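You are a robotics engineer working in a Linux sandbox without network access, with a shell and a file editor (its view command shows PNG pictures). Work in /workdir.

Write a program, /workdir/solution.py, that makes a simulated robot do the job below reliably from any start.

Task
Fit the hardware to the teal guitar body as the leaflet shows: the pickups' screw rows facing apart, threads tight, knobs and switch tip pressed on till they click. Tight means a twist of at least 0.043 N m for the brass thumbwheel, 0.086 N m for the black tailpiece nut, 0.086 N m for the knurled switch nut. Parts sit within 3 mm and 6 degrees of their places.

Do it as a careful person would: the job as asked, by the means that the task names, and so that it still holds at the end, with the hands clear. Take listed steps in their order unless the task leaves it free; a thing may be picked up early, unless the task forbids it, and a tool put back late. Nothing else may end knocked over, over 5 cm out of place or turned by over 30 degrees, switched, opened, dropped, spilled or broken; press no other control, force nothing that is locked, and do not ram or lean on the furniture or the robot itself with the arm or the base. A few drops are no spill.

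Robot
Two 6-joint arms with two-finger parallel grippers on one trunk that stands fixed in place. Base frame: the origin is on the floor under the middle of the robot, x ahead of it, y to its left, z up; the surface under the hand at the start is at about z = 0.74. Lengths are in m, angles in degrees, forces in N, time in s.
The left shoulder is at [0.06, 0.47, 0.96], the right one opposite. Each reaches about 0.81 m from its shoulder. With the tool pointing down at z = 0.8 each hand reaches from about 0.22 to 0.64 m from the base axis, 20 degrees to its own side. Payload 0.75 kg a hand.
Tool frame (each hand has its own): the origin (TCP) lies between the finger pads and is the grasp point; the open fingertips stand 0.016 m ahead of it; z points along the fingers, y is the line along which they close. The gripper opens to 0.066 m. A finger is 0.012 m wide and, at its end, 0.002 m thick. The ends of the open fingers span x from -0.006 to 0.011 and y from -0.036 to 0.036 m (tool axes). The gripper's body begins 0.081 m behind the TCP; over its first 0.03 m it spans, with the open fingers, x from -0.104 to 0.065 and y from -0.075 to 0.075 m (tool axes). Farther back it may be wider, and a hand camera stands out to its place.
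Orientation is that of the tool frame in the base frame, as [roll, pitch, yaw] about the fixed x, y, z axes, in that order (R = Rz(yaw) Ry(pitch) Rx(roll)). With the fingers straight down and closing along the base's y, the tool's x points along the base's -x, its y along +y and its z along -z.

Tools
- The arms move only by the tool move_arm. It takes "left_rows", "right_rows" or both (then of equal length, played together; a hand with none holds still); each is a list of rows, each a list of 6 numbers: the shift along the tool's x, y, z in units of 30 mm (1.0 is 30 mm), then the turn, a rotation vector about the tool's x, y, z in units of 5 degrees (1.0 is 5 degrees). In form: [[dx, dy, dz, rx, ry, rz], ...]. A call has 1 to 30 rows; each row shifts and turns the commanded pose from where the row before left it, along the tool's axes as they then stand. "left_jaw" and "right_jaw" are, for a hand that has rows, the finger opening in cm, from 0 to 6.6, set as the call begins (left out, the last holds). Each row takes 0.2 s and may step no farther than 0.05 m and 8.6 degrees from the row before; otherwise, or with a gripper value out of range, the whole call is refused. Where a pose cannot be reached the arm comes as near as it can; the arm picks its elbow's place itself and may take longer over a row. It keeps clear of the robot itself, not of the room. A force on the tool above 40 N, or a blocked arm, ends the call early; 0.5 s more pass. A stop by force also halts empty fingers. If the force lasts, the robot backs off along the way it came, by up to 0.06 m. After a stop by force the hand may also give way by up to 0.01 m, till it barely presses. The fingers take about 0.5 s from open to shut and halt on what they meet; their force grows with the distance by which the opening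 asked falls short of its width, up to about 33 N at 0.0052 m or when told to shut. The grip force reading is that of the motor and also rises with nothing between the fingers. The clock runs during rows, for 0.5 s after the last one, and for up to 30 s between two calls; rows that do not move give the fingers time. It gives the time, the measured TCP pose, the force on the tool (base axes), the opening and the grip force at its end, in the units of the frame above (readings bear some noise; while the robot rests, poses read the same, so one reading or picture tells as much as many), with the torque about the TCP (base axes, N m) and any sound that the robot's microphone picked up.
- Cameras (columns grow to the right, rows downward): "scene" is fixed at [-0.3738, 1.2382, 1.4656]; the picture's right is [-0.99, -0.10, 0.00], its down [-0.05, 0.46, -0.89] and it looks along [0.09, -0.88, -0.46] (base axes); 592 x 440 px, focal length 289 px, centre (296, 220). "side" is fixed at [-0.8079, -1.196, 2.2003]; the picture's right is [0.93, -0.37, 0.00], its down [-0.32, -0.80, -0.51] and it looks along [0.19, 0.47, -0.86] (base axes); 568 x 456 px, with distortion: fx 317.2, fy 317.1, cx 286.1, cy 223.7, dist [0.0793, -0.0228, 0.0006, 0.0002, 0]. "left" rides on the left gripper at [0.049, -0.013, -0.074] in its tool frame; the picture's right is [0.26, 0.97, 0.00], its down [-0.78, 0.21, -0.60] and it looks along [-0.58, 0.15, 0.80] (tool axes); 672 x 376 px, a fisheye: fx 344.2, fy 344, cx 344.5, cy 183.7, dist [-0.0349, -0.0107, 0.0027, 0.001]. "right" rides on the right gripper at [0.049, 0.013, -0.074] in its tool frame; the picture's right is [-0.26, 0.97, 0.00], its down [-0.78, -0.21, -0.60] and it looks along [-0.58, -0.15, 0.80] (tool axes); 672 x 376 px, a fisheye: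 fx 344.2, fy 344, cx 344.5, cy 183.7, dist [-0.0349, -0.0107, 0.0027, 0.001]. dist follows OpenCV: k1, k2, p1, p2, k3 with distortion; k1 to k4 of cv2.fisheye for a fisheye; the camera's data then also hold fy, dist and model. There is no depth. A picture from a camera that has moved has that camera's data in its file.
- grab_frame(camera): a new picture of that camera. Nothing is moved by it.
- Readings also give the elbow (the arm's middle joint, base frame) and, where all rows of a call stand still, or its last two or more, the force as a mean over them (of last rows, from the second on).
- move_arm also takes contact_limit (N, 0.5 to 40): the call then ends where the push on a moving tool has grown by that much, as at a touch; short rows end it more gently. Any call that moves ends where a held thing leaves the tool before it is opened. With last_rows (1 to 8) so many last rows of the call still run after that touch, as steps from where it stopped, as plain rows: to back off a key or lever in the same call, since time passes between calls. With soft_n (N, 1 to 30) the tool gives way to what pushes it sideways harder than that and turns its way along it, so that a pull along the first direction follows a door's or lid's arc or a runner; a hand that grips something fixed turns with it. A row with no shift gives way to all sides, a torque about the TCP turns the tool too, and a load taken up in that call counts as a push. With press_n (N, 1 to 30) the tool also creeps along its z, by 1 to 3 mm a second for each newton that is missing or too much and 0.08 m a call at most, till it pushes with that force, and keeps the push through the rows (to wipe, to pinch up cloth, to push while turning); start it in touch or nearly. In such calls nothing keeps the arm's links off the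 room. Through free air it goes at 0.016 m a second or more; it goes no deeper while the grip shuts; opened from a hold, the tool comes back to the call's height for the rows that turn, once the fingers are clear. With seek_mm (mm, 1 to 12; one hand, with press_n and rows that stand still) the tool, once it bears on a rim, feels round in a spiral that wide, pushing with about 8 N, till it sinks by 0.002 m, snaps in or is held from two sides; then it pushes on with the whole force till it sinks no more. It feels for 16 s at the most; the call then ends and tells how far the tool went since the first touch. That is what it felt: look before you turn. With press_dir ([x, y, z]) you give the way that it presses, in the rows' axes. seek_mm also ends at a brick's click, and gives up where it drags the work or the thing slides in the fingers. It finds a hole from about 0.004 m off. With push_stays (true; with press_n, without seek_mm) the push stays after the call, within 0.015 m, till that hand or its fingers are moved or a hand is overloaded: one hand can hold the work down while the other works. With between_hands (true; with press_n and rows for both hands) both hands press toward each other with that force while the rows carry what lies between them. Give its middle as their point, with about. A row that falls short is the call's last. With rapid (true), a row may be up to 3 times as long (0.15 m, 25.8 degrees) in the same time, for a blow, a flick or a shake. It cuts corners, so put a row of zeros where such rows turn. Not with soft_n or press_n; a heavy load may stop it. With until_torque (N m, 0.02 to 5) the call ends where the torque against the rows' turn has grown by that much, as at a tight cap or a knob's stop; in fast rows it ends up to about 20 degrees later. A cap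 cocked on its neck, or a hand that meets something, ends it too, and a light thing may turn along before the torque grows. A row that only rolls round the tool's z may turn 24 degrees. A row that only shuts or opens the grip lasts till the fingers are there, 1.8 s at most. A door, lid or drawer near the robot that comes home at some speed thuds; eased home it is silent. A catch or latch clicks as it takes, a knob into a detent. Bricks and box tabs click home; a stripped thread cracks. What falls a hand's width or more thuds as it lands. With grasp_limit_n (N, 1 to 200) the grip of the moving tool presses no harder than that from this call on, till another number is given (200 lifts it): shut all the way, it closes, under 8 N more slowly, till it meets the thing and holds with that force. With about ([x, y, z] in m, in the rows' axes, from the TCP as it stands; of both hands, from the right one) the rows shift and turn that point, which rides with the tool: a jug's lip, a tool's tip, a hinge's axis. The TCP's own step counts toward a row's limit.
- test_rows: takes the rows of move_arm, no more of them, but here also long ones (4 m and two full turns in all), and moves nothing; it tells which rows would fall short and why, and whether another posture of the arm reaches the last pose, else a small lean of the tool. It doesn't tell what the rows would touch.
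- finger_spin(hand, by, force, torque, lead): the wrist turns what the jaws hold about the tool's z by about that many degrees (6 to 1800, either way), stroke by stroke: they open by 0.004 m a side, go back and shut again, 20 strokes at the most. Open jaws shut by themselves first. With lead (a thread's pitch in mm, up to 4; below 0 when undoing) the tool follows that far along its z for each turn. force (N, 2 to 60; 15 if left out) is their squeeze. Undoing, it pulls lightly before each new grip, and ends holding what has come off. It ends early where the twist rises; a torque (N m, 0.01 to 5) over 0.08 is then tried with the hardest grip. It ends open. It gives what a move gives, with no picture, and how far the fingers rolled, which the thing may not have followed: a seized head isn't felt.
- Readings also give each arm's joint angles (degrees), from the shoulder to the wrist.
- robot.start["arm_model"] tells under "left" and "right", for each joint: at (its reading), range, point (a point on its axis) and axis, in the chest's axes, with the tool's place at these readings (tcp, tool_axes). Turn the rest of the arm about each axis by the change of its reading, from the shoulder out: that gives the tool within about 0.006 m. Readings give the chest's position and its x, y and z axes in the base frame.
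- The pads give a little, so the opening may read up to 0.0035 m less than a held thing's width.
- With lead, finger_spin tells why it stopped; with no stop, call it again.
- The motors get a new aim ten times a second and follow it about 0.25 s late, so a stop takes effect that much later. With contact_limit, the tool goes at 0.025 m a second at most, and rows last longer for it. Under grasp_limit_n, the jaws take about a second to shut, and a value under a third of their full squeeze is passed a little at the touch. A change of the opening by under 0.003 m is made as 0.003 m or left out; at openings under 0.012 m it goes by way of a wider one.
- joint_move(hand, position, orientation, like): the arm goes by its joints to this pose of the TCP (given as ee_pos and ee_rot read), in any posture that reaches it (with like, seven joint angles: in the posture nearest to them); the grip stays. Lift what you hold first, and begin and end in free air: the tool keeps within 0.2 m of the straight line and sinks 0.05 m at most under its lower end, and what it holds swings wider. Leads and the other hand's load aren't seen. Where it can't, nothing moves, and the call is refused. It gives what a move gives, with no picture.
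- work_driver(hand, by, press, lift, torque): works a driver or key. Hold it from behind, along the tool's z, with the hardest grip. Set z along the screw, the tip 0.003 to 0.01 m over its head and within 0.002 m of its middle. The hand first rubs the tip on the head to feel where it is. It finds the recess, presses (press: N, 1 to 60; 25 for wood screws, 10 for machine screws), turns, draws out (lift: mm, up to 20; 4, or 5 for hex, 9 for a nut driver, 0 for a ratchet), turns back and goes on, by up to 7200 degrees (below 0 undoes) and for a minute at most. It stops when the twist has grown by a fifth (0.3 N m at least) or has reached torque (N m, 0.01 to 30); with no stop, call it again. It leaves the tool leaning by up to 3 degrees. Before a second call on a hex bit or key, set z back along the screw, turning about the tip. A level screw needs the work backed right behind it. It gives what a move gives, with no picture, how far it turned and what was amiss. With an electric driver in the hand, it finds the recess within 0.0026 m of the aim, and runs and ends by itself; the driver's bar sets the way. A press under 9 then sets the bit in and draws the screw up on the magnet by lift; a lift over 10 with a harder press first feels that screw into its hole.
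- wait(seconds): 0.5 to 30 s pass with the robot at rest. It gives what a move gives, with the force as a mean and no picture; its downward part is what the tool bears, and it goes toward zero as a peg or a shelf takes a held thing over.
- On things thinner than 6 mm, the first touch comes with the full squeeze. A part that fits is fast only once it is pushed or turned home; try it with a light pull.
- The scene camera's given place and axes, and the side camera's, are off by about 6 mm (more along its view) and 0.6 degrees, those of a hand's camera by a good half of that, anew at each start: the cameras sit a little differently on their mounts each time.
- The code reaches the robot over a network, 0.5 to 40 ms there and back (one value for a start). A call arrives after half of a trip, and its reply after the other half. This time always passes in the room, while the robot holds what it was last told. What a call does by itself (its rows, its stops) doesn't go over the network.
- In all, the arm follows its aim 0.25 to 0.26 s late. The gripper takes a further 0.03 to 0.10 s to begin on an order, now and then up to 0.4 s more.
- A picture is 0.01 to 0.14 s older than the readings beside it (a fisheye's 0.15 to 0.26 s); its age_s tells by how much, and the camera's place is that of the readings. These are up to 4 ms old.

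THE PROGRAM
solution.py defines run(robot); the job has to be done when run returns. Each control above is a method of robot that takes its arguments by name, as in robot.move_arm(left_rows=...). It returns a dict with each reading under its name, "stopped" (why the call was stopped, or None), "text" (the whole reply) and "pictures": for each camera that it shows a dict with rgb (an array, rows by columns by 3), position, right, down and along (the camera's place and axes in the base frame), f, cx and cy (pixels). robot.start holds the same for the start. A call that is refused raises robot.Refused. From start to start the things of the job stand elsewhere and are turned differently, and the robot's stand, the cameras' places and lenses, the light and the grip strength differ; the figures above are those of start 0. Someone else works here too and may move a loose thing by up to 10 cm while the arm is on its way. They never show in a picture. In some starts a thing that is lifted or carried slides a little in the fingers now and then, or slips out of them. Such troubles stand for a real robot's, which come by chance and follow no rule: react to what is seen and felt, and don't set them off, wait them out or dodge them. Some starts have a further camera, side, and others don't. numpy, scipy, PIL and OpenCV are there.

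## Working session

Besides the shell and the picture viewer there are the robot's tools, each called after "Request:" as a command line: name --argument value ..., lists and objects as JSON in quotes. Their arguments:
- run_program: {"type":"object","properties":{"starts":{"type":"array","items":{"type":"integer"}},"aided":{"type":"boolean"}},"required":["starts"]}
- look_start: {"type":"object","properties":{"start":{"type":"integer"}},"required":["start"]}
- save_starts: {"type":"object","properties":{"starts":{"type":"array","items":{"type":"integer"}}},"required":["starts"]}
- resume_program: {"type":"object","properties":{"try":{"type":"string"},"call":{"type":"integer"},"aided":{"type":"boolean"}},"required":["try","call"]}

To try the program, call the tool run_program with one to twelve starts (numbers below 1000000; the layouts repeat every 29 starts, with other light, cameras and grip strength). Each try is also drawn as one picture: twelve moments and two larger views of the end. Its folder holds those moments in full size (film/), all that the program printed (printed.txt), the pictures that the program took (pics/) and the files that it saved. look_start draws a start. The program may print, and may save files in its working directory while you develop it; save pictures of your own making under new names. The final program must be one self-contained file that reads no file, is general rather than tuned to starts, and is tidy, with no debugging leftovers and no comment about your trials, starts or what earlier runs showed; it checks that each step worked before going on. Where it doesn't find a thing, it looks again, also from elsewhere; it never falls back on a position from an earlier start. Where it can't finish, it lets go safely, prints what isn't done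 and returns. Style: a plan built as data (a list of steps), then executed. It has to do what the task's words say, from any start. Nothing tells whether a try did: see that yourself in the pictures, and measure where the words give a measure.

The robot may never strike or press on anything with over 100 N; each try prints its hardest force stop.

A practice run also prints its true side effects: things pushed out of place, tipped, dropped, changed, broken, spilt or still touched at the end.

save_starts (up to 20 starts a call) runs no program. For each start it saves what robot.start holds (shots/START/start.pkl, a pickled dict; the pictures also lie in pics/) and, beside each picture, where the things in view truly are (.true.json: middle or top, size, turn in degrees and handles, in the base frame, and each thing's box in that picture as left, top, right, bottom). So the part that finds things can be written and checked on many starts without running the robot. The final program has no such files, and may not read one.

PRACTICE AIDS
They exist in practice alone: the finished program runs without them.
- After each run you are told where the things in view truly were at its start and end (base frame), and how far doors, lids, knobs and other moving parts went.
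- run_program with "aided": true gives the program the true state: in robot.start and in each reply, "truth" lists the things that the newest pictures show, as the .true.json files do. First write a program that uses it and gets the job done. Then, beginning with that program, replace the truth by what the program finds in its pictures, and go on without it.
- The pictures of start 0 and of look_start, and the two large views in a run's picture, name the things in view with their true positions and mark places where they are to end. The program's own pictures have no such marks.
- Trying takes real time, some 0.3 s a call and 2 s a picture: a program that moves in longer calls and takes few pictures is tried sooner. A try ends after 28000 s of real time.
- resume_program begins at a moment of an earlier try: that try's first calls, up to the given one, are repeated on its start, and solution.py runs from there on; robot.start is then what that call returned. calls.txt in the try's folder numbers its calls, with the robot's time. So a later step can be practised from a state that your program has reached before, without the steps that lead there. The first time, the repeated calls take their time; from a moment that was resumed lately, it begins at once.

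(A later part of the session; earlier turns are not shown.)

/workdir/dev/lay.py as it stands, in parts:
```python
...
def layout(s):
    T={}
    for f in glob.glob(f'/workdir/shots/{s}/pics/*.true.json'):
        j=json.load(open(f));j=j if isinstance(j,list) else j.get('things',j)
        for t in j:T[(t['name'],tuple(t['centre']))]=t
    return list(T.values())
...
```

```bash
cd /workdir; cat dev/src/c_vision.py dev/src/d_body.py
```

```text
# ---------------------------------------------------------------- pictures

def finger_edges(gap):
    """The three straight edges of each fingertip that stand against the background."""
    lines = []
    for side in (-1, 1):
        mirror = np.array([1, side, 1])
        for start, way, first, last in (((8.3, 0.05, 16.0), (-1, -0.01, -0.04), 1.5, 8.5),
                                        ((-1.35, -0.05, 15.6), (-0.37, 0.10, -1), 2, 30),
                                        ((8.3, 1.94, 16.0), (0.21, 0.43, -1), 1.5, 22)):
            points = (start + np.outer(np.linspace(first, last, 14), way) + [0, gap / 2, 0]) * mirror
            sense = side * (1 if way[0] > 0 else -1)
            lines.append(np.c_[points, np.tile(way * mirror * sense, (14, 1))])
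    return np.vstack(lines)


def finger_screens(gap):
    """Convex solids that hide what the fingers hide from their camera."""
    tip = [(8.3, 0, 16), (8.3, 2, 16), (-1.4, 0, 16), (-23, 6, -47), (-33, 73, -46), (9, 6, -26), (17, 25, -31)]
    root = [(13, 6, -24), (5, 30, -22), (15, 6, -34), (27, 29, -46), (-7, 12, -60), (22, 26, -68), (-26, 6, -48),
            (-18, 34, -50), (-20, 10, -76), (-24, 50, -84)]
    return [(np.array(solid) + [0, gap / 2, 0]) * [1, side, 1] for solid in (tip, root) for side in (-1, 1)]


def outline_of(corners, eye, spacing):
    """Points and directions along the silhouette of a convex solid seen from eye."""
    ahead = unit(corners.mean(0) - eye)
    across = unit(np.cross(ahead, np.eye(3)[abs(ahead).argmin()]))
    rays = corners - eye
    flat = rays @ np.c_[across, np.cross(ahead, across)] / np.maximum(rays @ ahead, 1e-3)[:, None]
    order = cv2.convexHull((flat * 1000).astype(np.float32), returnPoints=False)[:, 0]
    order = np.r_[order, order[0]]
    lengths = np.r_[0, np.cumsum(np.linalg.norm(np.diff(flat[order], axis=0), axis=1) + 1e-9)]
    count = int(np.clip(lengths[-1] / spacing, 12, 400))
    along = (np.arange(count) + 0.5) / count * lengths[-1]
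    piece = np.searchsorted(lengths, along) - 1
    first, way = corners[order[piece]], np.diff(corners[order], axis=0)[piece]
    share = (along - lengths[piece]) / np.diff(lengths)[piece]
    return np.c_[first + way * share[:, None], unit(way)]


class Picture:
    """A frame of a hand camera, with the pose of the hand that took it."""

    def __init__(self, arm, frame):
        self.arm, self.joints, self.reading, self.gap = arm, arm.joints, arm.reading, arm.gap
        self.focal = np.array([frame["f"], frame["fy"]])
        self.centre = np.array([frame["cx"], frame["cy"]])
        self.distortion = np.r_[frame["dist"][::-1], 1.0]
        self.rgb = cv2.GaussianBlur(np.asarray(frame["rgb"], np.float32), (0, 0), 0.6)
        self.layers = {}
        self.place()

    def place(self):
        """Takes over the arm's present calibration."""
        self.tool = self.arm.correct(self.joints, self.reading)
        self.camera = self.tool @ self.arm.mount
        rows, columns = np.indices(self.rgb.shape[:2])
        self.hidden = (np.hypot(columns - self.centre[0], rows - self.centre[1]) > 345).astype(np.uint8)
        for solid in finger_screens(self.gap):
            self.cover(self.hidden, apply(self.tool, solid), 2)

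    def project(self, points):
        local = (points - self.camera[:3, 3]) @ self.camera[:3, :3]
        radius = np.hypot(local[..., 0], local[..., 1]) + 1e-9
        angle = np.minimum(np.arctan2(radius, local[..., 2]), 1.5)
        scale = angle * np.polyval(self.distortion, angle ** 2) / radius
        return self.centre + self.focal * local[..., :2] * scale[..., None]

    def cover(self, mask, corners, margin):
        """Paints the silhouette of a convex solid into a mask."""
        polygon = self.project(outline_of(corners, self.camera[:3, 3], 0.012)[:, :3])
        polygon = [np.round(polygon * 8).astype(np.int32)]
        cv2.fillPoly(mask, polygon, 1, shift=3)
        if margin:
            cv2.polylines(mask, polygon, True, 1, 2 * margin, shift=3)

    def layer(self, name):
        if name not in self.layers:
            self.layers[name] = LOOKS[name](self.rgb * self.arm.tint).astype(np.float32)
        return self.layers[name]


def sample(image, pixels, outside=0.0):
    pixels = np.asarray(pixels, np.float32)
    return cv2.remap(image, pixels[..., 0], pixels[..., 1], cv2.INTER_LINEAR, borderValue=outside)


def ramp(value, low, high):
    return np.clip((value - low) / (high - low), 0, 1)


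def neutral(rgb):
    return ramp((rgb.min(2) + 4) / (rgb.max(2) + 4), 0.6, 0.8)


# How much each pixel looks like a material; colours are scaled so that the table reads as WOOD.
WOOD = np.array([190.0, 149.0, 105.0])
LOOKS = {
    "finger": lambda rgb: -np.log(rgb.max(2) + 20) / 1.2,
    "bare": lambda rgb: (rgb @ [1, -0.5, -0.5]) / 70,
    "pale": lambda rgb: neutral(rgb) * ramp(rgb.max(2), 50, 95),
    "black": lambda rgb: np.maximum(ramp(rgb.max(2), 80, 45), neutral(rgb) * ramp(rgb.max(2), 160, 110)),
    "gold": lambda rgb: ramp((rgb[..., 2] + 4) / (rgb[..., 1] + 4), 0.68, 0.52) * ramp(rgb[..., 0], 45, 85),
    "bright": lambda rgb: np.log(rgb.min(2) + 20) / 0.7,
}


def find_edges(picture, look, edges, span, hidden):
    """Looks across model edges (world points and directions) for the step from the material to its surroundings.

    Returns which were in view, how clear each step is, its distance in pixels and the pixels per millimetre of each point.
    """
    points = edges[:, :3]
    pixels = picture.project(points)
    slope = (picture.project(points[:, None] + 0.05 * np.eye(3)) - pixels[:, None]) / 0.05
    way = unit(np.einsum("ni,nij->nj", edges[:, 3:], slope))
    normal = np.c_[way[:, 1], -way[:, 0]]
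    steps = np.arange(-span - 3, span + 3.01, 0.5)
    grid = pixels[:, None] + steps[:, None] * normal[:, None]
    covered = sample(hidden, grid, 1) > 0
    fall = -ndimage.gaussian_filter1d(sample(picture.layer(look), grid), 2.0, axis=1, order=1) * 6.5
    fall[ndimage.maximum_filter1d(covered, 7, axis=1)] = 0
    score = np.minimum(fall, 0.7 + 0.1 * fall) * np.exp(-0.5 * (steps / (span + 1)) ** 2)
    best, each = score[:, 6:-6].argmax(1) + 6, np.arange(len(points))
    clarity = fall[each, best]
    change = ndimage.gaussian_filter1d(sample(picture.rgb, grid), 1.2, axis=1, order=1)
    change = np.einsum("nkc,nc->nk", change, change[each, best])
    for _ in range(3):
        best = best + np.argmax([change[each, best + k] for k in (-1, 0, 1)], axis=0) - 1
    before, peak, after = (change[each, best + k] for k in (-1, 0, 1))
    distance = steps[best] + np.clip(0.25 * (before - after) / np.minimum(before - 2 * peak + after, -1e-9), -0.5, 0.5)
    visible = ~covered[:, len(steps) // 2 - 3:len(steps) // 2 + 4].any(1)
    return visible, clarity, distance, np.einsum("nij,nj->ni", slope, normal)


@dataclass
class Fit:
    pose: np.ndarray
    seen: int
    matched: int
    weight: np.ndarray

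    @property
    def quality(self):
        return self.matched / max(self.seen, 12)


def fit(views, edges_of, guess, doubt, spans=(8, 5, 3, 2, 2), axes=None):
    """Moves a model until its edges lie on those in the pictures.

    views pairs pictures with their masks of hidden pixels; doubt is the prior spread along and about the given axes.
    """
    anchor = guess if axes is None else pose(guess[:3, 3], axes[:3, :3])
    prior, moved, result = np.diag(1 / np.square(doubt)), np.zeros(6), Fit(guess, 0, 0, np.zeros((6, 6)))
    for span in spans:
        frame, rows, gaps, seen = anchor @ nudge(moved), [np.zeros((0, 6))], [np.zeros(0)], 0
        for picture, hidden in views:
            for look, edges in edges_of(result.pose, picture):
                if len(edges):
                    visible, clarity, distance, pull = find_edges(picture, look, edges, span, hidden)
                    good = visible & (clarity > 0.2)
                    pull, lever = pull[good] @ frame[:3, :3], apply(inverse(frame), edges[good, :3])
                    rows.append(np.c_[pull, np.radians(np.cross(lever, pull))])
                    gaps.append(distance[good])
                    seen += visible.sum()
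        rows, gaps, step = np.vstack(rows), np.concatenate(gaps), np.zeros(6)
        for scale in np.geomspace(span / 1.5, max(span / 8, 0.4), 6):
            trust = 1 / (1 + ((rows @ step - gaps) / scale) ** 2) / max(scale, 0.7) ** 2
            weight = rows.T @ (rows * trust[:, None])
            step = np.linalg.solve(weight + prior, rows.T @ (trust * gaps) - prior @ moved)
        moved = offset(anchor, frame @ nudge(step))
        matched = int((abs(rows @ step - gaps) < 1.0).sum())
        result = Fit(anchor @ nudge(moved) @ inverse(anchor) @ guess, int(seen), matched, weight)
    return result


def carried(where, edges):
    return np.c_[apply(where, edges[:, :3]), edges[:, 3:] @ where[:3, :3].T]


def measure_mount(arm, pictures):
    """Finds how the camera sits on the hand from where the fingers appear."""
    for picture in pictures:
        picture.place()
    found = []
    for picture in pictures:
        clear = np.zeros_like(picture.hidden)
        edges = finger_edges(picture.gap)
        found.append(fit([(picture, clear)], lambda where, _: [("finger", carried(where, edges))], picture.tool,
                         (3, 3, 3, 0.3, 0.3, 0.3), (26, 22, 14, 8, 5, 3, 2)))
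    good = [offset(picture.tool, f.pose) for picture, f in zip(pictures, found) if f.quality > 0.6]
    if good:
        arm.mount = inverse(nudge(np.median(good, axis=0))) @ arm.mount
    return len(good)


# ---------------------------------------------------------------- the guitar body
# Its frame lies in the top face, x toward the neck, y toward the switch.

TOP = TABLE + 47
BODY_OUTLINE = np.array([
    (-204, 0), (-203, -30), (-198, -62), (-188, -98), (-172, -127), (-150, -147), (-120, -160), (-88, -163), (-55, -157),
    (-25, -143), (0, -130), (25, -118), (52, -113), (80, -118), (110, -126), (135, -127), (160, -122), (178, -110),
    (186, -95), (184, -84), (173, -73), (159, -63), (154, -52), (158, -41), (170, -35), (190, -34), (202, -29), (205, 0),
    (204, 29), (188, 35), (175, 44), (171, 54), (178, 67), (193, 78), (205, 87), (209, 100), (202, 117), (185, 128),
    (160, 131), (135, 128), (110, 121), (82, 111), (55, 106), (28, 111), (0, 125), (-28, 140), (-58, 153), (-88, 158),
    (-118, 154), (-145, 143), (-168, 123), (-185, 97), (-196, 65), (-202, 35)], float)


def rounded(length, width, radius, pieces=6):
    """Corners of a rectangle with rounded corners, counter-clockwise."""
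    corners = []
    for quarter, signs in enumerate(((1, 1), (-1, 1), (-1, -1), (1, -1))):
        angles = np.radians(np.linspace(0, 90, pieces + 1) + 90 * quarter)
        corners.append((np.array([length, width]) / 2 - radius) * signs + radius * np.c_[np.cos(angles), np.sin(angles)])
    return np.vstack(corners)


def disc(diameter):
    angles = np.radians(np.arange(0, 360, 10))
    return diameter / 2 * np.c_[np.cos(angles), np.sin(angles)]


def rim(polygon, z=0.0, spacing=2.5, hole=False):
    """Edge points and directions around a flat polygon whose material lies inside, or outside for a hole."""
    loop = np.vstack([polygon, polygon[:1]])[::1 if hole else -1]
    lengths = np.r_[0, np.cumsum(np.linalg.norm(np.diff(loop, axis=0), axis=1) + 1e-9)]
    along = np.linspace(0, lengths[-1], max(10, int(lengths[-1] / spacing)), endpoint=False)
    behind, ahead = (np.c_[np.interp(along + d, lengths, loop[:, 0], period=lengths[-1]),
                           np.interp(along + d, lengths, loop[:, 1], period=lengths[-1]), np.full(len(along), z)] for d in (-0.2, 0.2))
    return np.c_[(behind + ahead) / 2, unit(ahead - behind)]


CAVITIES = (shift(-5, 0), shift(88, 0))
POSTS = (shift(-58, 37), shift(-58, -37))
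STUDS = (shift(-108, 41), shift(-108, -41))
JACK_HOLE = shift(-168.1, -30)
SLOT = shift(-83.1, -106.05) @ turn(z=8)
SWITCH = shift(150, 95)
POCKET = rim(rounded(100, 55.9, 5.6) + [175.05, 0], spacing=4)
LANDMARKS = [
    *(carried(at, rim(rounded(39.3, 71.3, 2.8), spacing=4)) for at in CAVITIES),
    *(carried(at, rim(disc(12.2), 1.0)) for at in POSTS),
    *(carried(at, rim(disc(14.1), 1.1)) for at in STUDS),
    carried(JACK_HOLE, rim(disc(17.5))),
    carried(SLOT, rim(rounded(139.8, 25.5, 12.75), spacing=4)),
    POCKET[POCKET[:, 0] < 190],
]


def plan_view(picture, image, frame, half, pitch, outside=0.0):
    """The picture laid flat on the xy plane of a frame."""
    x, y = np.meshgrid(*(np.arange(-h, h + 0.1, pitch) for h in half))
    points = apply(frame, np.stack([x, y, 0 * x], -1))
    return sample(image, picture.project(points), outside), np.linalg.norm(points - picture.camera[:3, 3], axis=-1)


def match_body(picture, guess, slide, turns, heights=(0,)):
    """Rough pose of the body: slides a drawing of its top face over the teal in the picture."""
    pitch, half = 3.0, np.array([225, 180])
    drawing = np.zeros((2 * half[::-1] / pitch + 1).astype(int), np.float32)
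    for polygon, value in [(BODY_OUTLINE, 1)] + [(mark[:, :2], 0) for mark in LANDMARKS]:
        cv2.fillPoly(drawing, [np.round((polygon + half) / pitch * 8).astype(np.int32)], value, shift=3)
    drawing = cv2.GaussianBlur(drawing, (0, 0), 0.8) - cv2.GaussianBlur(drawing, (0, 0), 5)
    teal = -np.clip(picture.layer("bare") * 3 + 0.5, -1, 1) * (1 - picture.hidden)
    best = (-np.inf, guess)
    for angle, height in itertools.product(turns, heights):
        frame = guess @ turn(z=angle) @ shift(z=height)
        flat, distance = plan_view(picture, teal, frame, half + slide, pitch)
        flat *= np.minimum(200 / distance, 1.5) ** 2
        _, score, _, cell = cv2.minMaxLoc(cv2.matchTemplate(flat, drawing, cv2.TM_CCORR))
        if score > best[0]:
            best = (score, frame @ shift(*(np.array(cell) * pitch - slide)))
    return best[1]


def body_edges(where, picture):
    edges = carried(where, np.vstack(LANDMARKS))
    return [("bare", edges[np.linalg.norm(edges[:, :3] - picture.camera[:3, 3], axis=1) < 320])]


def calibrate(sightings, body):
    """Joint offsets of the arms and the body's pose, from where each picture shows the body."""
    arms = list(dict.fromkeys(picture.arm for picture, _, _ in sightings))
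    doubt = np.tile([0.8, 0.3, 0.3, 2.5, 2.5, 2.5, 1.5, 1.5, 1.5], len(arms))

    def misfit(x):
        for arm, values in zip(arms, x[3:].reshape(-1, 9)):
            arm.zero, arm.base = values[:6].copy(), values[6:].copy()
        where = shift(x[0], x[1], TOP) @ turn(z=x[2])
        errors = [root @ offset(picture.arm.correct(picture.joints, picture.reading) @ picture.arm.mount @ seen, where)
                  for picture, seen, root in sightings]
        return np.r_[np.concatenate(errors), x[3:] / doubt]

    start = np.r_[body[:2, 3], bearing(body[:2, 0]), np.concatenate([np.r_[arm.zero, arm.base] for arm in arms])]
    x = least_squares(misfit, start, loss="soft_l1", f_scale=2.0, max_nfev=15).x
    errors = misfit(x)[:6 * len(sightings)].reshape(-1, 6)
    return shift(x[0], x[1], TOP) @ turn(z=x[2]), np.sqrt((errors ** 2).mean(1))


def sight_body(picture, guess):
    """The body's pose in the camera's frame, with the weights that go with it; None if it is not clear."""
    found = fit([(picture, picture.hidden)], body_edges, guess, (12, 12, 12, 4, 4, 4), (14, 10, 6, 4, 3, 2))
    if found.matched < 50 or found.quality < 0.6:
        return None
    relative = inverse(picture.camera) @ found.pose
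    hand = inverse(found.pose) @ picture.tool
    jitter = np.eye(6)
    jitter[:3, 3:] = np.radians(np.cross(hand[:3, 3], np.eye(3))).T
    spread = np.linalg.inv(found.weight + 1e-3 * np.eye(6)) + jitter @ np.diag([0.15] * 3 + [0.06] * 3) ** 2 @ jitter.T
    return picture, relative, np.linalg.inv(np.linalg.cholesky(spread))
```

```bash
cd /workdir; cat dev/hooks.py dev/e2.py dev/lib.py dev/lay.py; cat dev/t6.py dev/t7.py
```

```text
import pickle,time,os
np.set_printoptions(precision=1,suppress=True,linewidth=200)
TRUTH={};COUNT=[0];LOG=open('log.txt','w',buffering=1)
def log(*a): print(*a,file=LOG)
def snap(arm,tag=''):
    g=arm.robot.grab_frame(camera=arm.name);p=Picture(arm,g['pictures'][arm.name]);COUNT[0]+=1
    for t in g.get('truth') or []:TRUTH[t['name'],tuple(t['centre'])]=t
    pickle.dump(dict(pic=g['pictures'][arm.name],truth=g.get('truth'),hand=arm.name,read={k:v for k,v in arm.reply.items() if k not in('pictures','truth')},zero=arm.zero,base=arm.base,mount=arm.mount,sense=arm.sense),open(f'{COUNT[0]:03d}{arm.name[0]}_{tag}.pkl','wb'))
    return p
def within(arm,point,heading,lean=0,side=0,spare=8):
    toward=bearing(np.array(point)-arm.shoulder)
    for l in range(lean,60):
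        T=tool_pose(point,toward+heading,l,toward);T=pose(point,(turn(z=toward)@turn(x=side)@turn(z=-toward)@T)[:3,:3])
        if arm.solve(T)[1]<REACH-spare:return T
    return T
def setup(robot):
    A=[Arm(robot,h) for h in ('left','right')];body=shift(450,20,TOP)@turn(z=-90);S=[]
    for a in A:a.park()
    for a in A:
        c=(-70,-35) if a.side<0 else (55,-25);o=(40,0) if a.side<0 else (-50,0);P=[]
        for i,(at,z,hd,lean,side) in enumerate([(c,140,0,0,0),(c,70,70,0,0),(c,70,-70,0,0),(c,70,140*a.side,0,0),(c,80,0,0,25),(c,80,0,0,-25),(o,70,20,25,0),((-20*-a.side*3-20,-90),70,-20*a.side,-12,0)]):
            p=apply(body,[*at,z]);p+=apply(turn(z=bearing(p-a.shoulder)+hd),[(25 if not lean else 0)+.15*z,0,0])
            T=within(a,p,hd,lean,side);a.move(T,step=35,rest=1);pic=snap(a,'cal');P.append(pic)
            if i==0:measure_mount(a,[pic]);pic.place()
            g=match_body(pic,body,150,range(-24,25,3),(-12,0,12)) if not S else match_body(pic,body,36,range(-6,7,3),(-10,0,10)) if i<3 else body
            o_=sight_body(pic,g)
            if o_:S.append(o_);body,e=calibrate(S,body)
            log(a.name,i,o_ is not None,offset(T,a.tool),e[-1].round(2),a.reply['t'])
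        a.park()
    log(body[:2,3],bearing(body[:2,0]),e,*[np.r_[a.zero,a.base] for a in A])
    pickle.dump(dict(body=body,arms={a.name:(a.zero,a.base,a.mount) for a in A}),open('cal.pkl','wb'))
    return A,body
def survey(A):
    for a in A:
        for x,y,lean in [(290,420,-15),(440,450,-12),(600,450,0),(590,300,5),(440,290,-10),(290,250,-15),(290,90,-8)]+([(560,170,10)] if a.side>0 else []):
            p=np.array([x,-a.side*y,900.]);T=within(a,p,-bearing(p-a.shoulder)*.7,lean);a.move(T,step=35,rest=1);snap(a,'sur')
        a.park()
def run(robot):
    A,body=setup(robot);survey(A);done=set()
    for a in A:
        for (name,c),t in sorted(TRUTH.items(),key=lambda k:k[0][1][0]):
            c=np.array(c)*1000
            if 'body' in name or 'leaflet' in name or name in done or c[1]*a.side>0 or max(t['size'])>.17 or c[0]>790:continue
            done.add(name);tag=name.split()[-2][:3]+name.split()[-1]
            for hd,lean,z,d in((60,0,50,22),(-60,0,50,22),(0,35,62,-35)):
                p=np.array([c[0],c[1],TABLE+z]);p+=apply(turn(z=bearing(p-a.shoulder)+hd),[d,0,0]);T=within(a,p,hd,lean)
                a.travel(T,rest=1) if hd==60 else a.move(T,rest=1);snap(a,tag)
        for tag,at in ([('stud',(-108,-41)),('post',(-58,-37)),('cav',(-5,0)),('jackhole',(-168,-30))] if a.side<0 else [('switch',(150,95)),('stand',(100,-80))]):
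            c=apply(body,[*at,0])
            for hd,lean,z,d in((60,0,48,22),(-60,0,48,22),(0,35,40,-20)):
                p=c+[0,0,z];p+=apply(turn(z=bearing(p-a.shoulder)+hd),[d,0,0]);T=within(a,p,hd,lean)
                a.travel(T,rest=1) if hd==60 else a.move(T,rest=1);snap(a,tag)
        a.park()
    pickle.dump(TRUTH,open('truth.pkl','wb'))
import glob,pickle,sys
sys.path.insert(0,'/workdir/dev')
from mont import mont
exec(compile(''.join(open(f).read() for f in sorted(glob.glob('/workdir/dev/src/*.py'))),'/workdir/solution.py','exec'))
np.set_printoptions(precision=2,suppress=True,linewidth=200)
def load(f): return pickle.load(open(f,'rb'))
class Fake:
    def __init__(s,start): s.start=start
def dots(pic,edges,sc=1,im=None,col=(255,0,0),hid=False):
    if im is None:
        im=np.clip(pic.rgb,0,255).astype(np.uint8)
        if hid: im[pic.hidden>0,2]=140
        if sc!=1: im=cv2.resize(im,None,fx=sc,fy=sc,interpolation=cv2.INTER_CUBIC)
    for p in pic.project(edges[:,:3]):
        if np.all(abs(p)<2000):cv2.circle(im,tuple(np.round(((p+.5)*sc-.5)*16).astype(int)),8,col,-1,cv2.LINE_AA,4)
    return im
def getpic(f,cal=None):
    d=load(f);arm=Arm(Fake(d['read']),d['hand'])
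    arm.zero,arm.base,arm.mount=cal['arms'][d['hand']] if cal else (d['zero'],d['base'],d['mount'])
    p=Picture(arm,d['pic']);p.d=d;p.f=f;return p
def crop(p,X,half,sc,edges=None,gamma=1):
    c=p.project(np.array(X,float));x,y=np.round(c).astype(int)-half;M=np.array([[sc,0,-x*sc+(sc-1)/2],[0,sc,-y*sc+(sc-1)/2]],float)
    im=cv2.warpAffine(((p.d['pic']['rgb']/255.)**gamma*255).astype(np.uint8),M,(int(2*half*sc),int(2*half*sc)),flags=cv2.INTER_CUBIC)
    if edges is not None:
        for q in p.project(edges[:,:3])@M[:,:2].T+M[:,2]:
            if abs(q).max()<3000:cv2.circle(im,tuple(np.round(q*16).astype(int)),10,(255,0,0),-1,cv2.LINE_AA,4)
    return im
import json,glob,numpy as np,pickle
def layout(s):
    T={}
    for f in glob.glob(f'/workdir/shots/{s}/pics/*.true.json'):
        j=json.load(open(f));j=j if isinstance(j,list) else j.get('things',j)
        for t in j:T[(t['name'],tuple(t['centre']))]=t
    return list(T.values())
if __name__=='__main__':
    for s in range(29):
        L=layout(s);b=[t for t in L if 'body' in t['name']][0];o=[]
        for t in L:
            x,y,z=t['centre'];d=np.hypot(x-.06,abs(y)-.47)
            if t is not b and (d>.6 or t['tilt'] not in(0,90)):o.append(f"{t['name'].split()[-1]}({x:.2f},{y:.2f} d{d:.2f} y{t['yaw']:.0f}{' T%d'%t['tilt'] if t['tilt'] else ''})")
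        print(s,len(L),b['centre'][:2],b['yaw'],' '.join(o))
from t5 import *
def stack(*levels): return np.vstack([np.c_[p,np.full(len(p),z)] for p,z in levels])
def lathe(*prof): return stack(*[(disc(d),z) for d,z in prof])
def R(look,poly,z,hole=False,sp=1.5): return look,rim(poly,z,sp,hole)
def S(look,V): return look,V
def smooth(P,r):
    out=[]
    for a,b,c in zip(np.roll(P,1,0),P,np.roll(P,-1,0)):
        u,v=b+unit(a-b)*r,b+unit(c-b)*r;t=np.linspace(0,1,5)[:,None];out.append(u*(1-t)**2+2*t*(1-t)*b+v*t*t)
    return np.vstack(out)
def dumb(w,d,h,l):
    a=np.radians(np.arange(-50,231,10));e=np.c_[d/2*np.cos(a),h+d/2*np.sin(a)];e=np.vstack([[w/2,l],e,[-w/2,l]]);return np.vstack([e,-e])
MOD={
'covpickup':(dict(w=37,l=69,r=3,z=23,sx=9.5,sp=10.4,sd=6),lambda w,l,r,z,sx,sp,sd:[R('pale',rounded(w,l,r),z)]+[R('bright',disc(sd)+[sx,sp*k],z,True) for k in np.arange(6)-2.5]),
'picring':(dict(w=49,l=81,r=4,z=8,iw=39.5,il=71.5,ir=1),lambda w,l,r,z,iw,il,ir:[R('bright',rounded(w,l,r),z),R('bright',rounded(iw,il,ir),z,True)]),
'sixbridge':(dict(w=12.5,d=13.6,h=37,l=31.5,z=9,hd=5.2,sz=14,sp=10.4),lambda w,d,h,l,z,hd,sz,sp:[R('pale',dumb(w,d,h,l),z)]+[R('bright',disc(hd)+[0,h*k],z,True) for k in(-1,1)]+[S('gold',stack((rounded(2.6,8,.3)+[0,sp*k],sz),(rounded(3,8,.3)+[0,sp*k],sz-2))) for k in np.arange(6)-2.5]),
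'chrtailpiece':(dict(w=17,d=19,h=41,l=33,z=8,hd=6.8,bw=15,bl=60,bz=14),lambda w,d,h,l,z,hd,bw,bl,bz:[R('pale',dumb(w,d,h,l),z)]+[R('bright',disc(hd)+[0,h*k],z,True) for k in(-1,1)]+[R('pale',rounded(bw,bl,1),bz)]),
'conpanel':(dict(w=34,l=158,z=17,sp=39,sd=6,sz=32,sb=20),lambda w,l,z,sp,sd,sz,sb:[R('bright',rounded(l,w,w/2),z,sp=3)]+[S('gold',lathe((sd,sb),(sd,sz-.5),(sd-1,sz))+[sp*k,0,0]) for k in np.arange(4)-1.5]),
'swinut':(dict(d=18.6,hd=12.6,z=7),lambda d,hd,z:[R('pale',disc(d),z),R('pale',disc(hd),z,True)]),
'domknob':(dict(d=19,z0=14,d1=14,z1=17.6,z=19),lambda d,z0,d1,z1,z:[S('pale',lathe((d,z0),(d1,z1),(3,z)))]),
'tainut':(dict(d=18,z0=11.5,d1=15,z=13.5,zb=0),lambda d,z0,d1,z,zb:[S('black',lathe((d,zb),(d,z0),(d1,z)))]),
'swiplate':(dict(d=34,hd=13.4,z=2),lambda d,hd,z:[R('bright',disc(d),z),R('bright',disc(hd),z,True)]),
'brathumbwheel':(dict(d=21,z0=3,z=8,hd=5),lambda d,z0,z,hd:[S('gold',lathe((d,z0),(d,z))),R('gold',disc(hd),z,True)]),
'outjack':(dict(d=30,z=17,cd=15,cz=26,hd=6.4),lambda d,z,cd,cz,hd:[R('pale',disc(d),z),R('bright',disc(hd),cz,True),R('pale',disc(cd),cz)]),
'switip':(dict(d0=10,d=12,za=5,zb=13,d1=7,z=18),lambda d0,d,za,zb,d1,z:[S('gold',lathe((d0,0),(d,za),(d,zb),(d1,z)))]),
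'blapickguard':(dict(x0=-62,y0=29,x1=43,y1=29,x2=56,y2=-2,x3=57,y3=-26,x4=4,y4=-22,x5=-52,y5=-11,r=6,z=3,ax=-38,ay=5.5,bx=36,by=-10,hd=5.4),lambda x0,y0,x1,y1,x2,y2,x3,y3,x4,y4,x5,y5,r,z,ax,ay,bx,by,hd:[S('black',stack(*[(smooth(np.array([(x0,y0),(x1,y1),(x2,y2),(x3,y3),(x4,y4),(x5,y5)]),r),k) for k in(0,z)])),R('bright',disc(hd)+[ax,ay],z,True),R('bright',disc(hd)+[bx,by],z,True)]),
'stud':(dict(d=14.1,z=1.1,td=6,tz=19),lambda d,z,td,tz:[R('bare',disc(d),z),R('bright',disc(td),tz,sp=.7)]),
'post':(dict(d=12.2,z=1,td=3.4,tz=22),lambda d,z,td,tz:[R('bare',disc(d),z),R('bright',disc(td),tz,sp=.7)]),
'switch':(dict(d=12,z=9,td=3,tz=24),lambda d,z,td,tz:[S('bare',lathe((d,0),(d,z))),R('bright',disc(td),tz,sp=.7)]),
'stand':(dict(ax=55,ay=-78,bx=130,by=-93,cx=113,cy=-63,d=10,z=5,td=3,tz=14),lambda ax,ay,bx,by,cx,cy,d,z,td,tz:[S('black',lathe((d,0),(d,z))+[x,y,0]) for x,y in((ax,ay),(bx,by),(cx,cy))]+[R('bright',disc(td)+[x,y],tz,sp=.7) for x,y in((ax,ay),(bx,by))]),
}
def feats(F,T,p,sp=.006):
    return [(l,carried(T,V) if V.shape[1]==6 else outline_of(apply(T,V),p.camera[:3,3],sp)) for l,V in F]
def normal(p,E):
    u=p.project(E[:,:3]);w=unit(p.project(E[:,:3]+.05*E[:,3:])-u);return u,np.c_[w[:,1],-w[:,0]]
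def run(tag,files=None,T=None,flip=0,zs=.3):
    m,fn=MOD[tag];keys=list(m);v0=np.array([m[k] for k in keys],float);P=[getpic(f,cal) for f in files or sorted(glob.glob(D+f'*_{tag}.pkl'))];B={'stud':STUDS[1],'post':POSTS[1],'switch':SWITCH,'stand':np.eye(4)}
    for p in P:p.arm.tint=WOOD/[165,128,94]
    sd=np.array([3,3,zs,.05,.05,2])
    if tag in B:
        T=cal['body']@B[tag];sd=np.array([1,1,.01,.01,.01,.01]) if tag=='switch' else np.ones(6)*.01
        for p in P:f=fit([(p,p.hidden)],body_edges,cal['body'],(1,1,.6,.1,.1,.2));p.camera=cal['body']@inverse(f.pose)@p.camera
    elif T is None:T=frame(tag)
    if tag=='switip':T=shift(T[0,3],T[1,3],TABLE+6)@turn(z=flip)@turn(y=90)@shift(z=-9);sd=np.array([.3,3,3,15,2,.1])
    if tag=='blapickguard':T=fit([(p,p.hidden) for p in P],lambda w,p:feats(fn(**m),w,p),T,sd,(14,10,6)).pose;sd[[0,1,5]]=.01
    x=np.zeros(6+len(keys)+3*len(P));n=len(keys)
    def st(x,i): return fn(*(v0+x[6:6+n])),shift(*x[6+n+3*i:9+n+3*i])@T@nudge(x[:6])
    for it,span in enumerate((14,10,6,4,3,2,2)):
        obs=[]
        for i,p in enumerate(P):
            for j,(l,E) in enumerate(feats(*st(x,i),p)):
                vis,cl,d,_=find_edges(p,l,E,span,p.hidden);u,nn=normal(p,E);g=vis&(cl>.2)
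                if g.any():obs.append((i,j,(u+nn*d[:,None])[g]))
        def res(x):
            Fs=[[normal(p,E) for l,E in feats(*st(x,i),p,.002)] for i,p in enumerate(P)];r=[]
            for i,j,o in obs:
                u,nn=Fs[i][j];k=((o[:,None]-u)**2).sum(2).argmin(1);r.append(((o-u[k])*nn[k]).sum(1))
            return np.r_[np.concatenate(r)/2,x[:6]/sd*.3,x[6:6+n]/(.15 if it<2 else 2)*.3,x[6+n:]/(.1 if tag in B else .35)*.3]
        def jac(x): r0=res(x);return np.array([(res(x+e*.05)-r0)/.05 for e in np.eye(len(x))]).T
        for _ in range(2):
            r=res(x);J=jac(x);w=1/(1+(r/(span/10))**2);w[-len(x):]=1;x-=np.linalg.solve(J.T@(J*w[:,None]),J.T@(w*r))
    print(tag,'res %.2f'%(2*np.median(abs(r))),'pose',x[:6],' '.join(f'{k}={a:.2f}' for k,a in zip(keys,v0+x[6:6+n])),'views',x[6+n:].round(1))
    big=tag in('covpickup','picring','sixbridge','chrtailpiece','conpanel','blapickguard','stand')
    return [crop(p,st(x,i)[1][:3,3]+[0,0,8] if tag!='stand' else apply(T,[100,-80,5]),125 if big else 50,1 if big else 2.5,np.vstack([E for l,E in feats(*st(x,i),p,.012)])) for i,p in enumerate(P)]
if __name__=='__main__':
    mont([im for tag in sys.argv[1:] for im in (run(tag) if tag!='switip' else run(tag,flip=90)+run(tag,flip=-90))],'pics/a.png',6)
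from t6 import *
import t6
def ears(d,h,z): 
    E=rim(disc(d),z,1.2);E=E[E[:,1]>-3];return [('pale',np.vstack([E+[0,h,0,0,0,0],carried(turn(z=180),E+[0,h,0,0,0,0])]))]
MOD['chrtailpiece']=(dict(d=18.4,h=41,z=8.5,hd=6.8),lambda d,h,z,hd:ears(d,h,z)+[R('bright',disc(hd)+[0,h*k],z,True) for k in(-1,1)])
ims=run('chrtailpiece',T=frame('chrtailpiece')@shift(3.8,2.5,0))
ims=run('chrtailpiece',T=frame('chrtailpiece')@shift(3.8,-2.5,0)) if 0 else ims
MOD['sixbridge']=(dict(d=13.5,h=37,z=10,hd=5.2),lambda d,h,z,hd:ears(d,h,z)+[R('bright',disc(hd)+[0,h*k],z,True) for k in(-1,1)])
ims+=run('sixbridge',T=frame('sixbridge')@shift(-2.6,1.8,0))
fs=sorted(glob.glob(D+'*_covpickup.pkl'));ims+=run('covpickup',fs[1:])+run('covpickup',fs[:1])
mont(ims,'pics/a.png',3,1.6)
```

```bash
cd /workdir; cat dev/t5.py dev/t4.py dev/mont.py; ls runs/010_start0 | head -120 | tr '\n' ' '; python3 - <<'E'
import sys;sys.path.insert(0,'dev')
from lay import layout
for t in layout(0):print(t)
E
```

```text
from t4 import *
def frame(tag):
    n,c=min([k for k in TR if k[0].split()[-2][:3]+k[0].split()[-1]==tag],key=lambda k:k[1][0]);return shift(c[0]*1000,c[1]*1000,TR[n,c]['foot_top_z'][0]*1000)@turn(z=TR[n,c]['yaw'])
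def flat(f,F,half,pitch=.2):
    p=getpic(f,cal);im=plan_view(p,p.d['pic']['rgb'].astype(np.float32),F,np.array(half),pitch)[0].astype(np.uint8);o=im.copy()
    for k in range(-100,101,10):
        a=int(round((k+half[0])/pitch));cv2.line(o,(a,0),(a,999),(255,0,0) if k else (0,0,255));a=int(round((k+half[1])/pitch));cv2.line(o,(0,a),(1999,a),(255,0,0) if k else (0,0,255))
    return cv2.addWeighted(im,.75,o,.25,0)[::-1].copy()
if __name__=='__main__':
    rows=[]
    for tag,z,r in (('covpickup',23.5,90),('sixbridge',12,90),('chrtailpiece',9,90)):
        rows.append(np.hstack([flat(f,frame(tag)@shift(z=z)@turn(z=r),(54,24 if 'pick' in tag else 14),.22) for f in sorted(glob.glob(D+f'*_{tag}.pkl'))]))
    for tag,z,half in (('blapickguard',3,(67,34)),('conpanel',17,(84,22))):
        rows.append(np.hstack([flat(f,frame(tag)@shift(z=z),half,half[0]/54*.22) for f in sorted(glob.glob(D+f'*_{tag}.pkl'))]))
    w=min(r.shape[1] for r in rows);cv2.imwrite('pics/a.png',np.vstack([r[:,:w] for r in rows])[...,::-1])
from lib import *
D='runs/010_start0/';cal=load(D+'cal.pkl');TR=load(D+'truth.pkl')
def where(p,tag):
    B={'stud':(-108,-41,8),'post':(-58,-37,8),'cav':(-5,0,0),'jackhole':(-168,-30,0),'switch':(150,95,10),'stand':(100,-80,5)}
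    if tag in B:return apply(cal['body'],B[tag])
    return min([np.array(c)*1000 for n,c in TR if n.split()[-2][:3]+n.split()[-1]==tag],key=lambda c:c[0])
if __name__=='__main__':
    half,sc=int(sys.argv[1]),float(sys.argv[2]);ims=[]
    for tag in sys.argv[4:]:
        for f in sorted(glob.glob(D+f'*_{tag}.pkl')):
            p=getpic(f,cal);ims.append(crop(p,where(p,tag),half,sc))
    mont(ims,'pics/a.png',int(sys.argv[3]))
import sys,pickle,cv2,numpy as np,glob
def mont(ims,fn,cols=2,sc=1,names=None):
    ims=[cv2.resize(i,None,fx=sc,fy=sc,interpolation=cv2.INTER_CUBIC if sc>1 else cv2.INTER_AREA) if sc!=1 else i.copy() for i in ims]
    if names:
        for i,n in zip(ims,names): cv2.putText(i,n,(3,i.shape[0]-5),0,0.45,(255,255,0),1)
    while len(ims)%cols: ims.append(ims[0]*0)
    cv2.imwrite(fn,np.vstack([np.hstack(ims[i:i+cols]) for i in range(0,len(ims),cols)])[...,::-1])
if __name__=='__main__':
    fn,cols,sc=sys.argv[1],int(sys.argv[2]),float(sys.argv[3]);fs=sys.argv[4:]
    mont([pickle.load(open(f,'rb'))['pic']['rgb'] if f.endswith('pkl') else cv2.imread(f)[...,::-1].copy() for f in fs],fn,cols,sc,[f.split('/')[-1] for f in fs])
001l_cal.pkl 002l_cal.pkl 003l_cal.pkl 004l_cal.pkl 005l_cal.pkl 006l_cal.pkl 007l_cal.pkl 008l_cal.pkl 009r_cal.pkl 010r_cal.pkl 011r_cal.pkl 012r_cal.pkl 013r_cal.pkl 014r_cal.pkl 015r_cal.pkl 016r_cal.pkl 017l_sur.pkl 018l_sur.pkl 019l_sur.pkl 020l_sur.pkl 021l_sur.pkl 022l_sur.pkl 023l_sur.pkl 024r_sur.pkl 025r_sur.pkl 026r_sur.pkl 027r_sur.pkl 028r_sur.pkl 029r_sur.pkl 030r_sur.pkl 031r_sur.pkl 032l_covpickup.pkl 033l_covpickup.pkl 034l_covpickup.pkl 035l_picring.pkl 036l_picring.pkl 037l_picring.pkl 038l_sixbridge.pkl 039l_sixbridge.pkl 040l_sixbridge.pkl 041l_chrtailpiece.pkl 042l_chrtailpiece.pkl 043l_chrtailpiece.pkl 044l_stud.pkl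 045l_stud.pkl 046l_stud.pkl 047l_post.pkl 048l_post.pkl 049l_post.pkl 050l_cav.pkl 051l_cav.pkl 052l_cav.pkl 053l_jackhole.pkl 054l_jackhole.pkl 055l_jackhole.pkl 056r_swinut.pkl 057r_swinut.pkl 058r_swinut.pkl 059r_conpanel.pkl 060r_conpanel.pkl 061r_conpanel.pkl 062r_domknob.pkl 063r_domknob.pkl 064r_domknob.pkl 065r_tainut.pkl 066r_tainut.pkl 067r_tainut.pkl 068r_swiplate.pkl 069r_swiplate.pkl 070r_swiplate.pkl 071r_brathumbwheel.pkl 072r_brathumbwheel.pkl 073r_brathumbwheel.pkl 074r_blapickguard.pkl 075r_blapickguard.pkl 076r_blapickguard.pkl 077r_outjack.pkl 078r_outjack.pkl 079r_outjack.pkl 080r_switip.pkl 081r_switip.pkl 082r_switip.pkl 083r_switch.pkl 084r_switch.pkl 085r_switch.pkl 086r_stand.pkl 087r_stand.pkl 088r_stand.pkl cal.pkl calls.txt film film.png log.txt pics printed.txt solution.py truth.pkl {'name': 'teal guitar body', 'centre': [0.447, 0.027, 0.776], 'size': [0.415, 0.322, 0.066], 'yaw': -90.0, 'tilt': 0, 'foot_top_z': [0.743, 0.809], 'box': [61, -40, 500, 277]}
{'name': 'covered pickup', 'centre': [0.292, 0.309, 0.752], 'size': [0.038, 0.07, 0.024], 'yaw': 105.0, 'tilt': 0, 'foot_top_z': [0.74, 0.764], 'box': [536, 18, 605, 102]}
{'name': 'cream pickup ring', 'centre': [0.463, 0.3, 0.744], 'size': [0.049, 0.081, 0.008], 'yaw': -97.0, 'tilt': 0, 'foot_top_z': [0.74, 0.748], 'box': [489, 154, 532, 191]}
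{'name': 'covered pickup', 'centre': [0.344, 0.398, 0.752], 'size': [0.038, 0.07, 0.024], 'yaw': 30.0, 'tilt': 0, 'foot_top_z': [0.74, 0.764], 'box': [570, 98, 628, 154]}
{'name': 'cream pickup ring', 'centre': [0.47, 0.389, 0.744], 'size': [0.049, 0.081, 0.008], 'yaw': -80.0, 'tilt': 0, 'foot_top_z': [0.74, 0.748], 'box': [532, 177, 572, 219]}
{'name': 'six-saddle bridge', 'centre': [0.551, 0.368, 0.747], 'size': [0.014, 0.088, 0.014], 'yaw': -11.0, 'tilt': 0, 'foot_top_z': [0.74, 0.754]}
{'name': 'chrome tailpiece', 'centre': [0.614, 0.359, 0.747], 'size': [0.019, 0.101, 0.014], 'yaw': 169.0, 'tilt': 0, 'foot_top_z': [0.74, 0.754]}
{'name': 'cream control panel', 'centre': [0.326, -0.385, 0.756], 'size': [0.158, 0.034, 0.032], 'yaw': 45.0, 'tilt': 0, 'foot_top_z': [0.74, 0.772], 'box': [-9, 9, 19, 57]}
{'name': 'output jack', 'centre': [0.644, -0.309, 0.753], 'size': [0.03, 0.03, 0.026], 'yaw': -110.0, 'tilt': 0, 'foot_top_z': [0.74, 0.766]}
{'name': 'round switch plate', 'centre': [0.46, -0.433, 0.741], 'size': [0.034, 0.034, 0.002], 'yaw': -93.0, 'tilt': 0, 'foot_top_z': [0.74, 0.742], 'box': [-19, 81, -8, 107]}
{'name': 'black pickguard', 'centre': [0.573, -0.277, 0.749], 'size': [0.118, 0.055, 0.003], 'yaw': -90.0, 'tilt': 0, 'foot_top_z': [0.748, 0.751]}
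{'name': 'black tailpiece nut', 'centre': [0.424, -0.337, 0.747], 'size': [0.018, 0.018, 0.014], 'yaw': -110.0, 'tilt': 0, 'foot_top_z': [0.74, 0.753], 'box': [1, 63, 17, 86]}
{'name': 'brass thumbwheel', 'centre': [0.509, -0.347, 0.744], 'size': [0.021, 0.021, 0.008], 'yaw': -87.0, 'tilt': 0, 'foot_top_z': [0.74, 0.748], 'box': [8, 122, 20, 139]}
{'name': 'black tailpiece nut', 'centre': [0.687, -0.363, 0.747], 'size': [0.018, 0.018, 0.014], 'yaw': 33.0, 'tilt': 0, 'foot_top_z': [0.74, 0.753]}
{'name': 'chrome dome knob', 'centre': [0.41, -0.264, 0.75], 'size': [0.019, 0.019, 0.019], 'yaw': 108.0, 'tilt': 0, 'foot_top_z': [0.74, 0.759], 'box': [26, 53, 48, 78]}
{'name': 'chrome dome knob', 'centre': [0.624, -0.443, 0.75], 'size': [0.019, 0.019, 0.019], 'yaw': -29.0, 'tilt': 0, 'foot_top_z': [0.74, 0.759]}
```

View /workdir/start0/pics/000_scene.png

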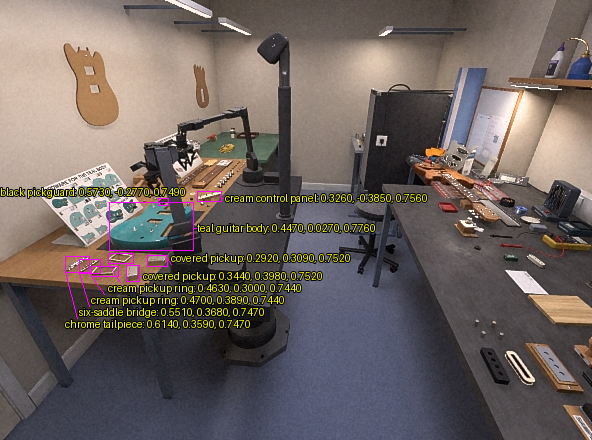

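```bash
cd /workdir; python3 dev/mont.py pics/a.png 3 0.8 runs/010_start0/0{17,18,19,20,21,22,24,25,26,27,28,29,30,31}*.pkl; cat runs/010_start0/log.txt; ls pics
```

```text
left 0 True [-0.6 -3.9  1.6 -0.1  0.1  0.2] 0.95 7.5
left 1 True [ 2.3  6.  -0.8 -1.1  2.   0.6] 0.82 11.6
left 2 True [ 1.1  1.2  0.7 -0.1  0.1  0.3] 0.88 16.8
left 3 True [ 0.6 -0.5  0.3  0.2  0.1  0.2] 1.16 20.1
left 4 True [-0.6  0.9  0.4 -0.3  0.1 -0.5] 0.91 26.4
left 5 True [-0.   0.3 -0.4 -0.1 -0.   0.1] 1.23 29.8
left 6 True [ 0.9  0.1  1.6  0.  -0.2 -0. ] 2.43 33.4
left 7 True [-1.3  0.4 -1.   0.1 -0.3  0.1] 0.68 35.5
right 0 True [ 5.   3.1  0.9  1.2  1.  -0.8] 3.96 41.9
right 1 True [-0.7 -6.8  0.7  1.8  0.9 -0.5] 1.21 46.1
right 2 True [-0.3  1.  -0.7 -0.3  0.1 -0.2] 1.51 52.5
right 3 True [ 1.4 -0.4  0.1  0.1  0.3  0.1] 0.63 60.5
right 4 True [ 0.8  0.2 -0.5  0.   0.1 -0.1] 0.8 66.3
right 5 True [-0.   1.3 -0.2  0.1 -0.1  0. ] 2.73 69.7
right 6 True [ 1.4  0.9  0.9  0.  -0.1  0.3] 3.11 73.3
right 7 True [-0.   0.1  1.4 -0.1  0.6 -0.1] 0.85 77.3
[447.3  31. ] -89.64305726798186 [1.5 1.4 1.1 1.8 0.6 1.4 2.5 0.7 3.2 1.4 1.9 0.7 1.2 2.6 3.2 0.8] [-1.   0.  -0.3  1.7  1.6 -1.3  0.4 -0.3 -0.6] [ 1.3  0.1 -0.2 -2.6 -0.9 -0.2 -0.4  0.3 -0.4]
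a.png
b.png
leaf0.png
leaf1.png
leaf2.png
leaf3.png
```

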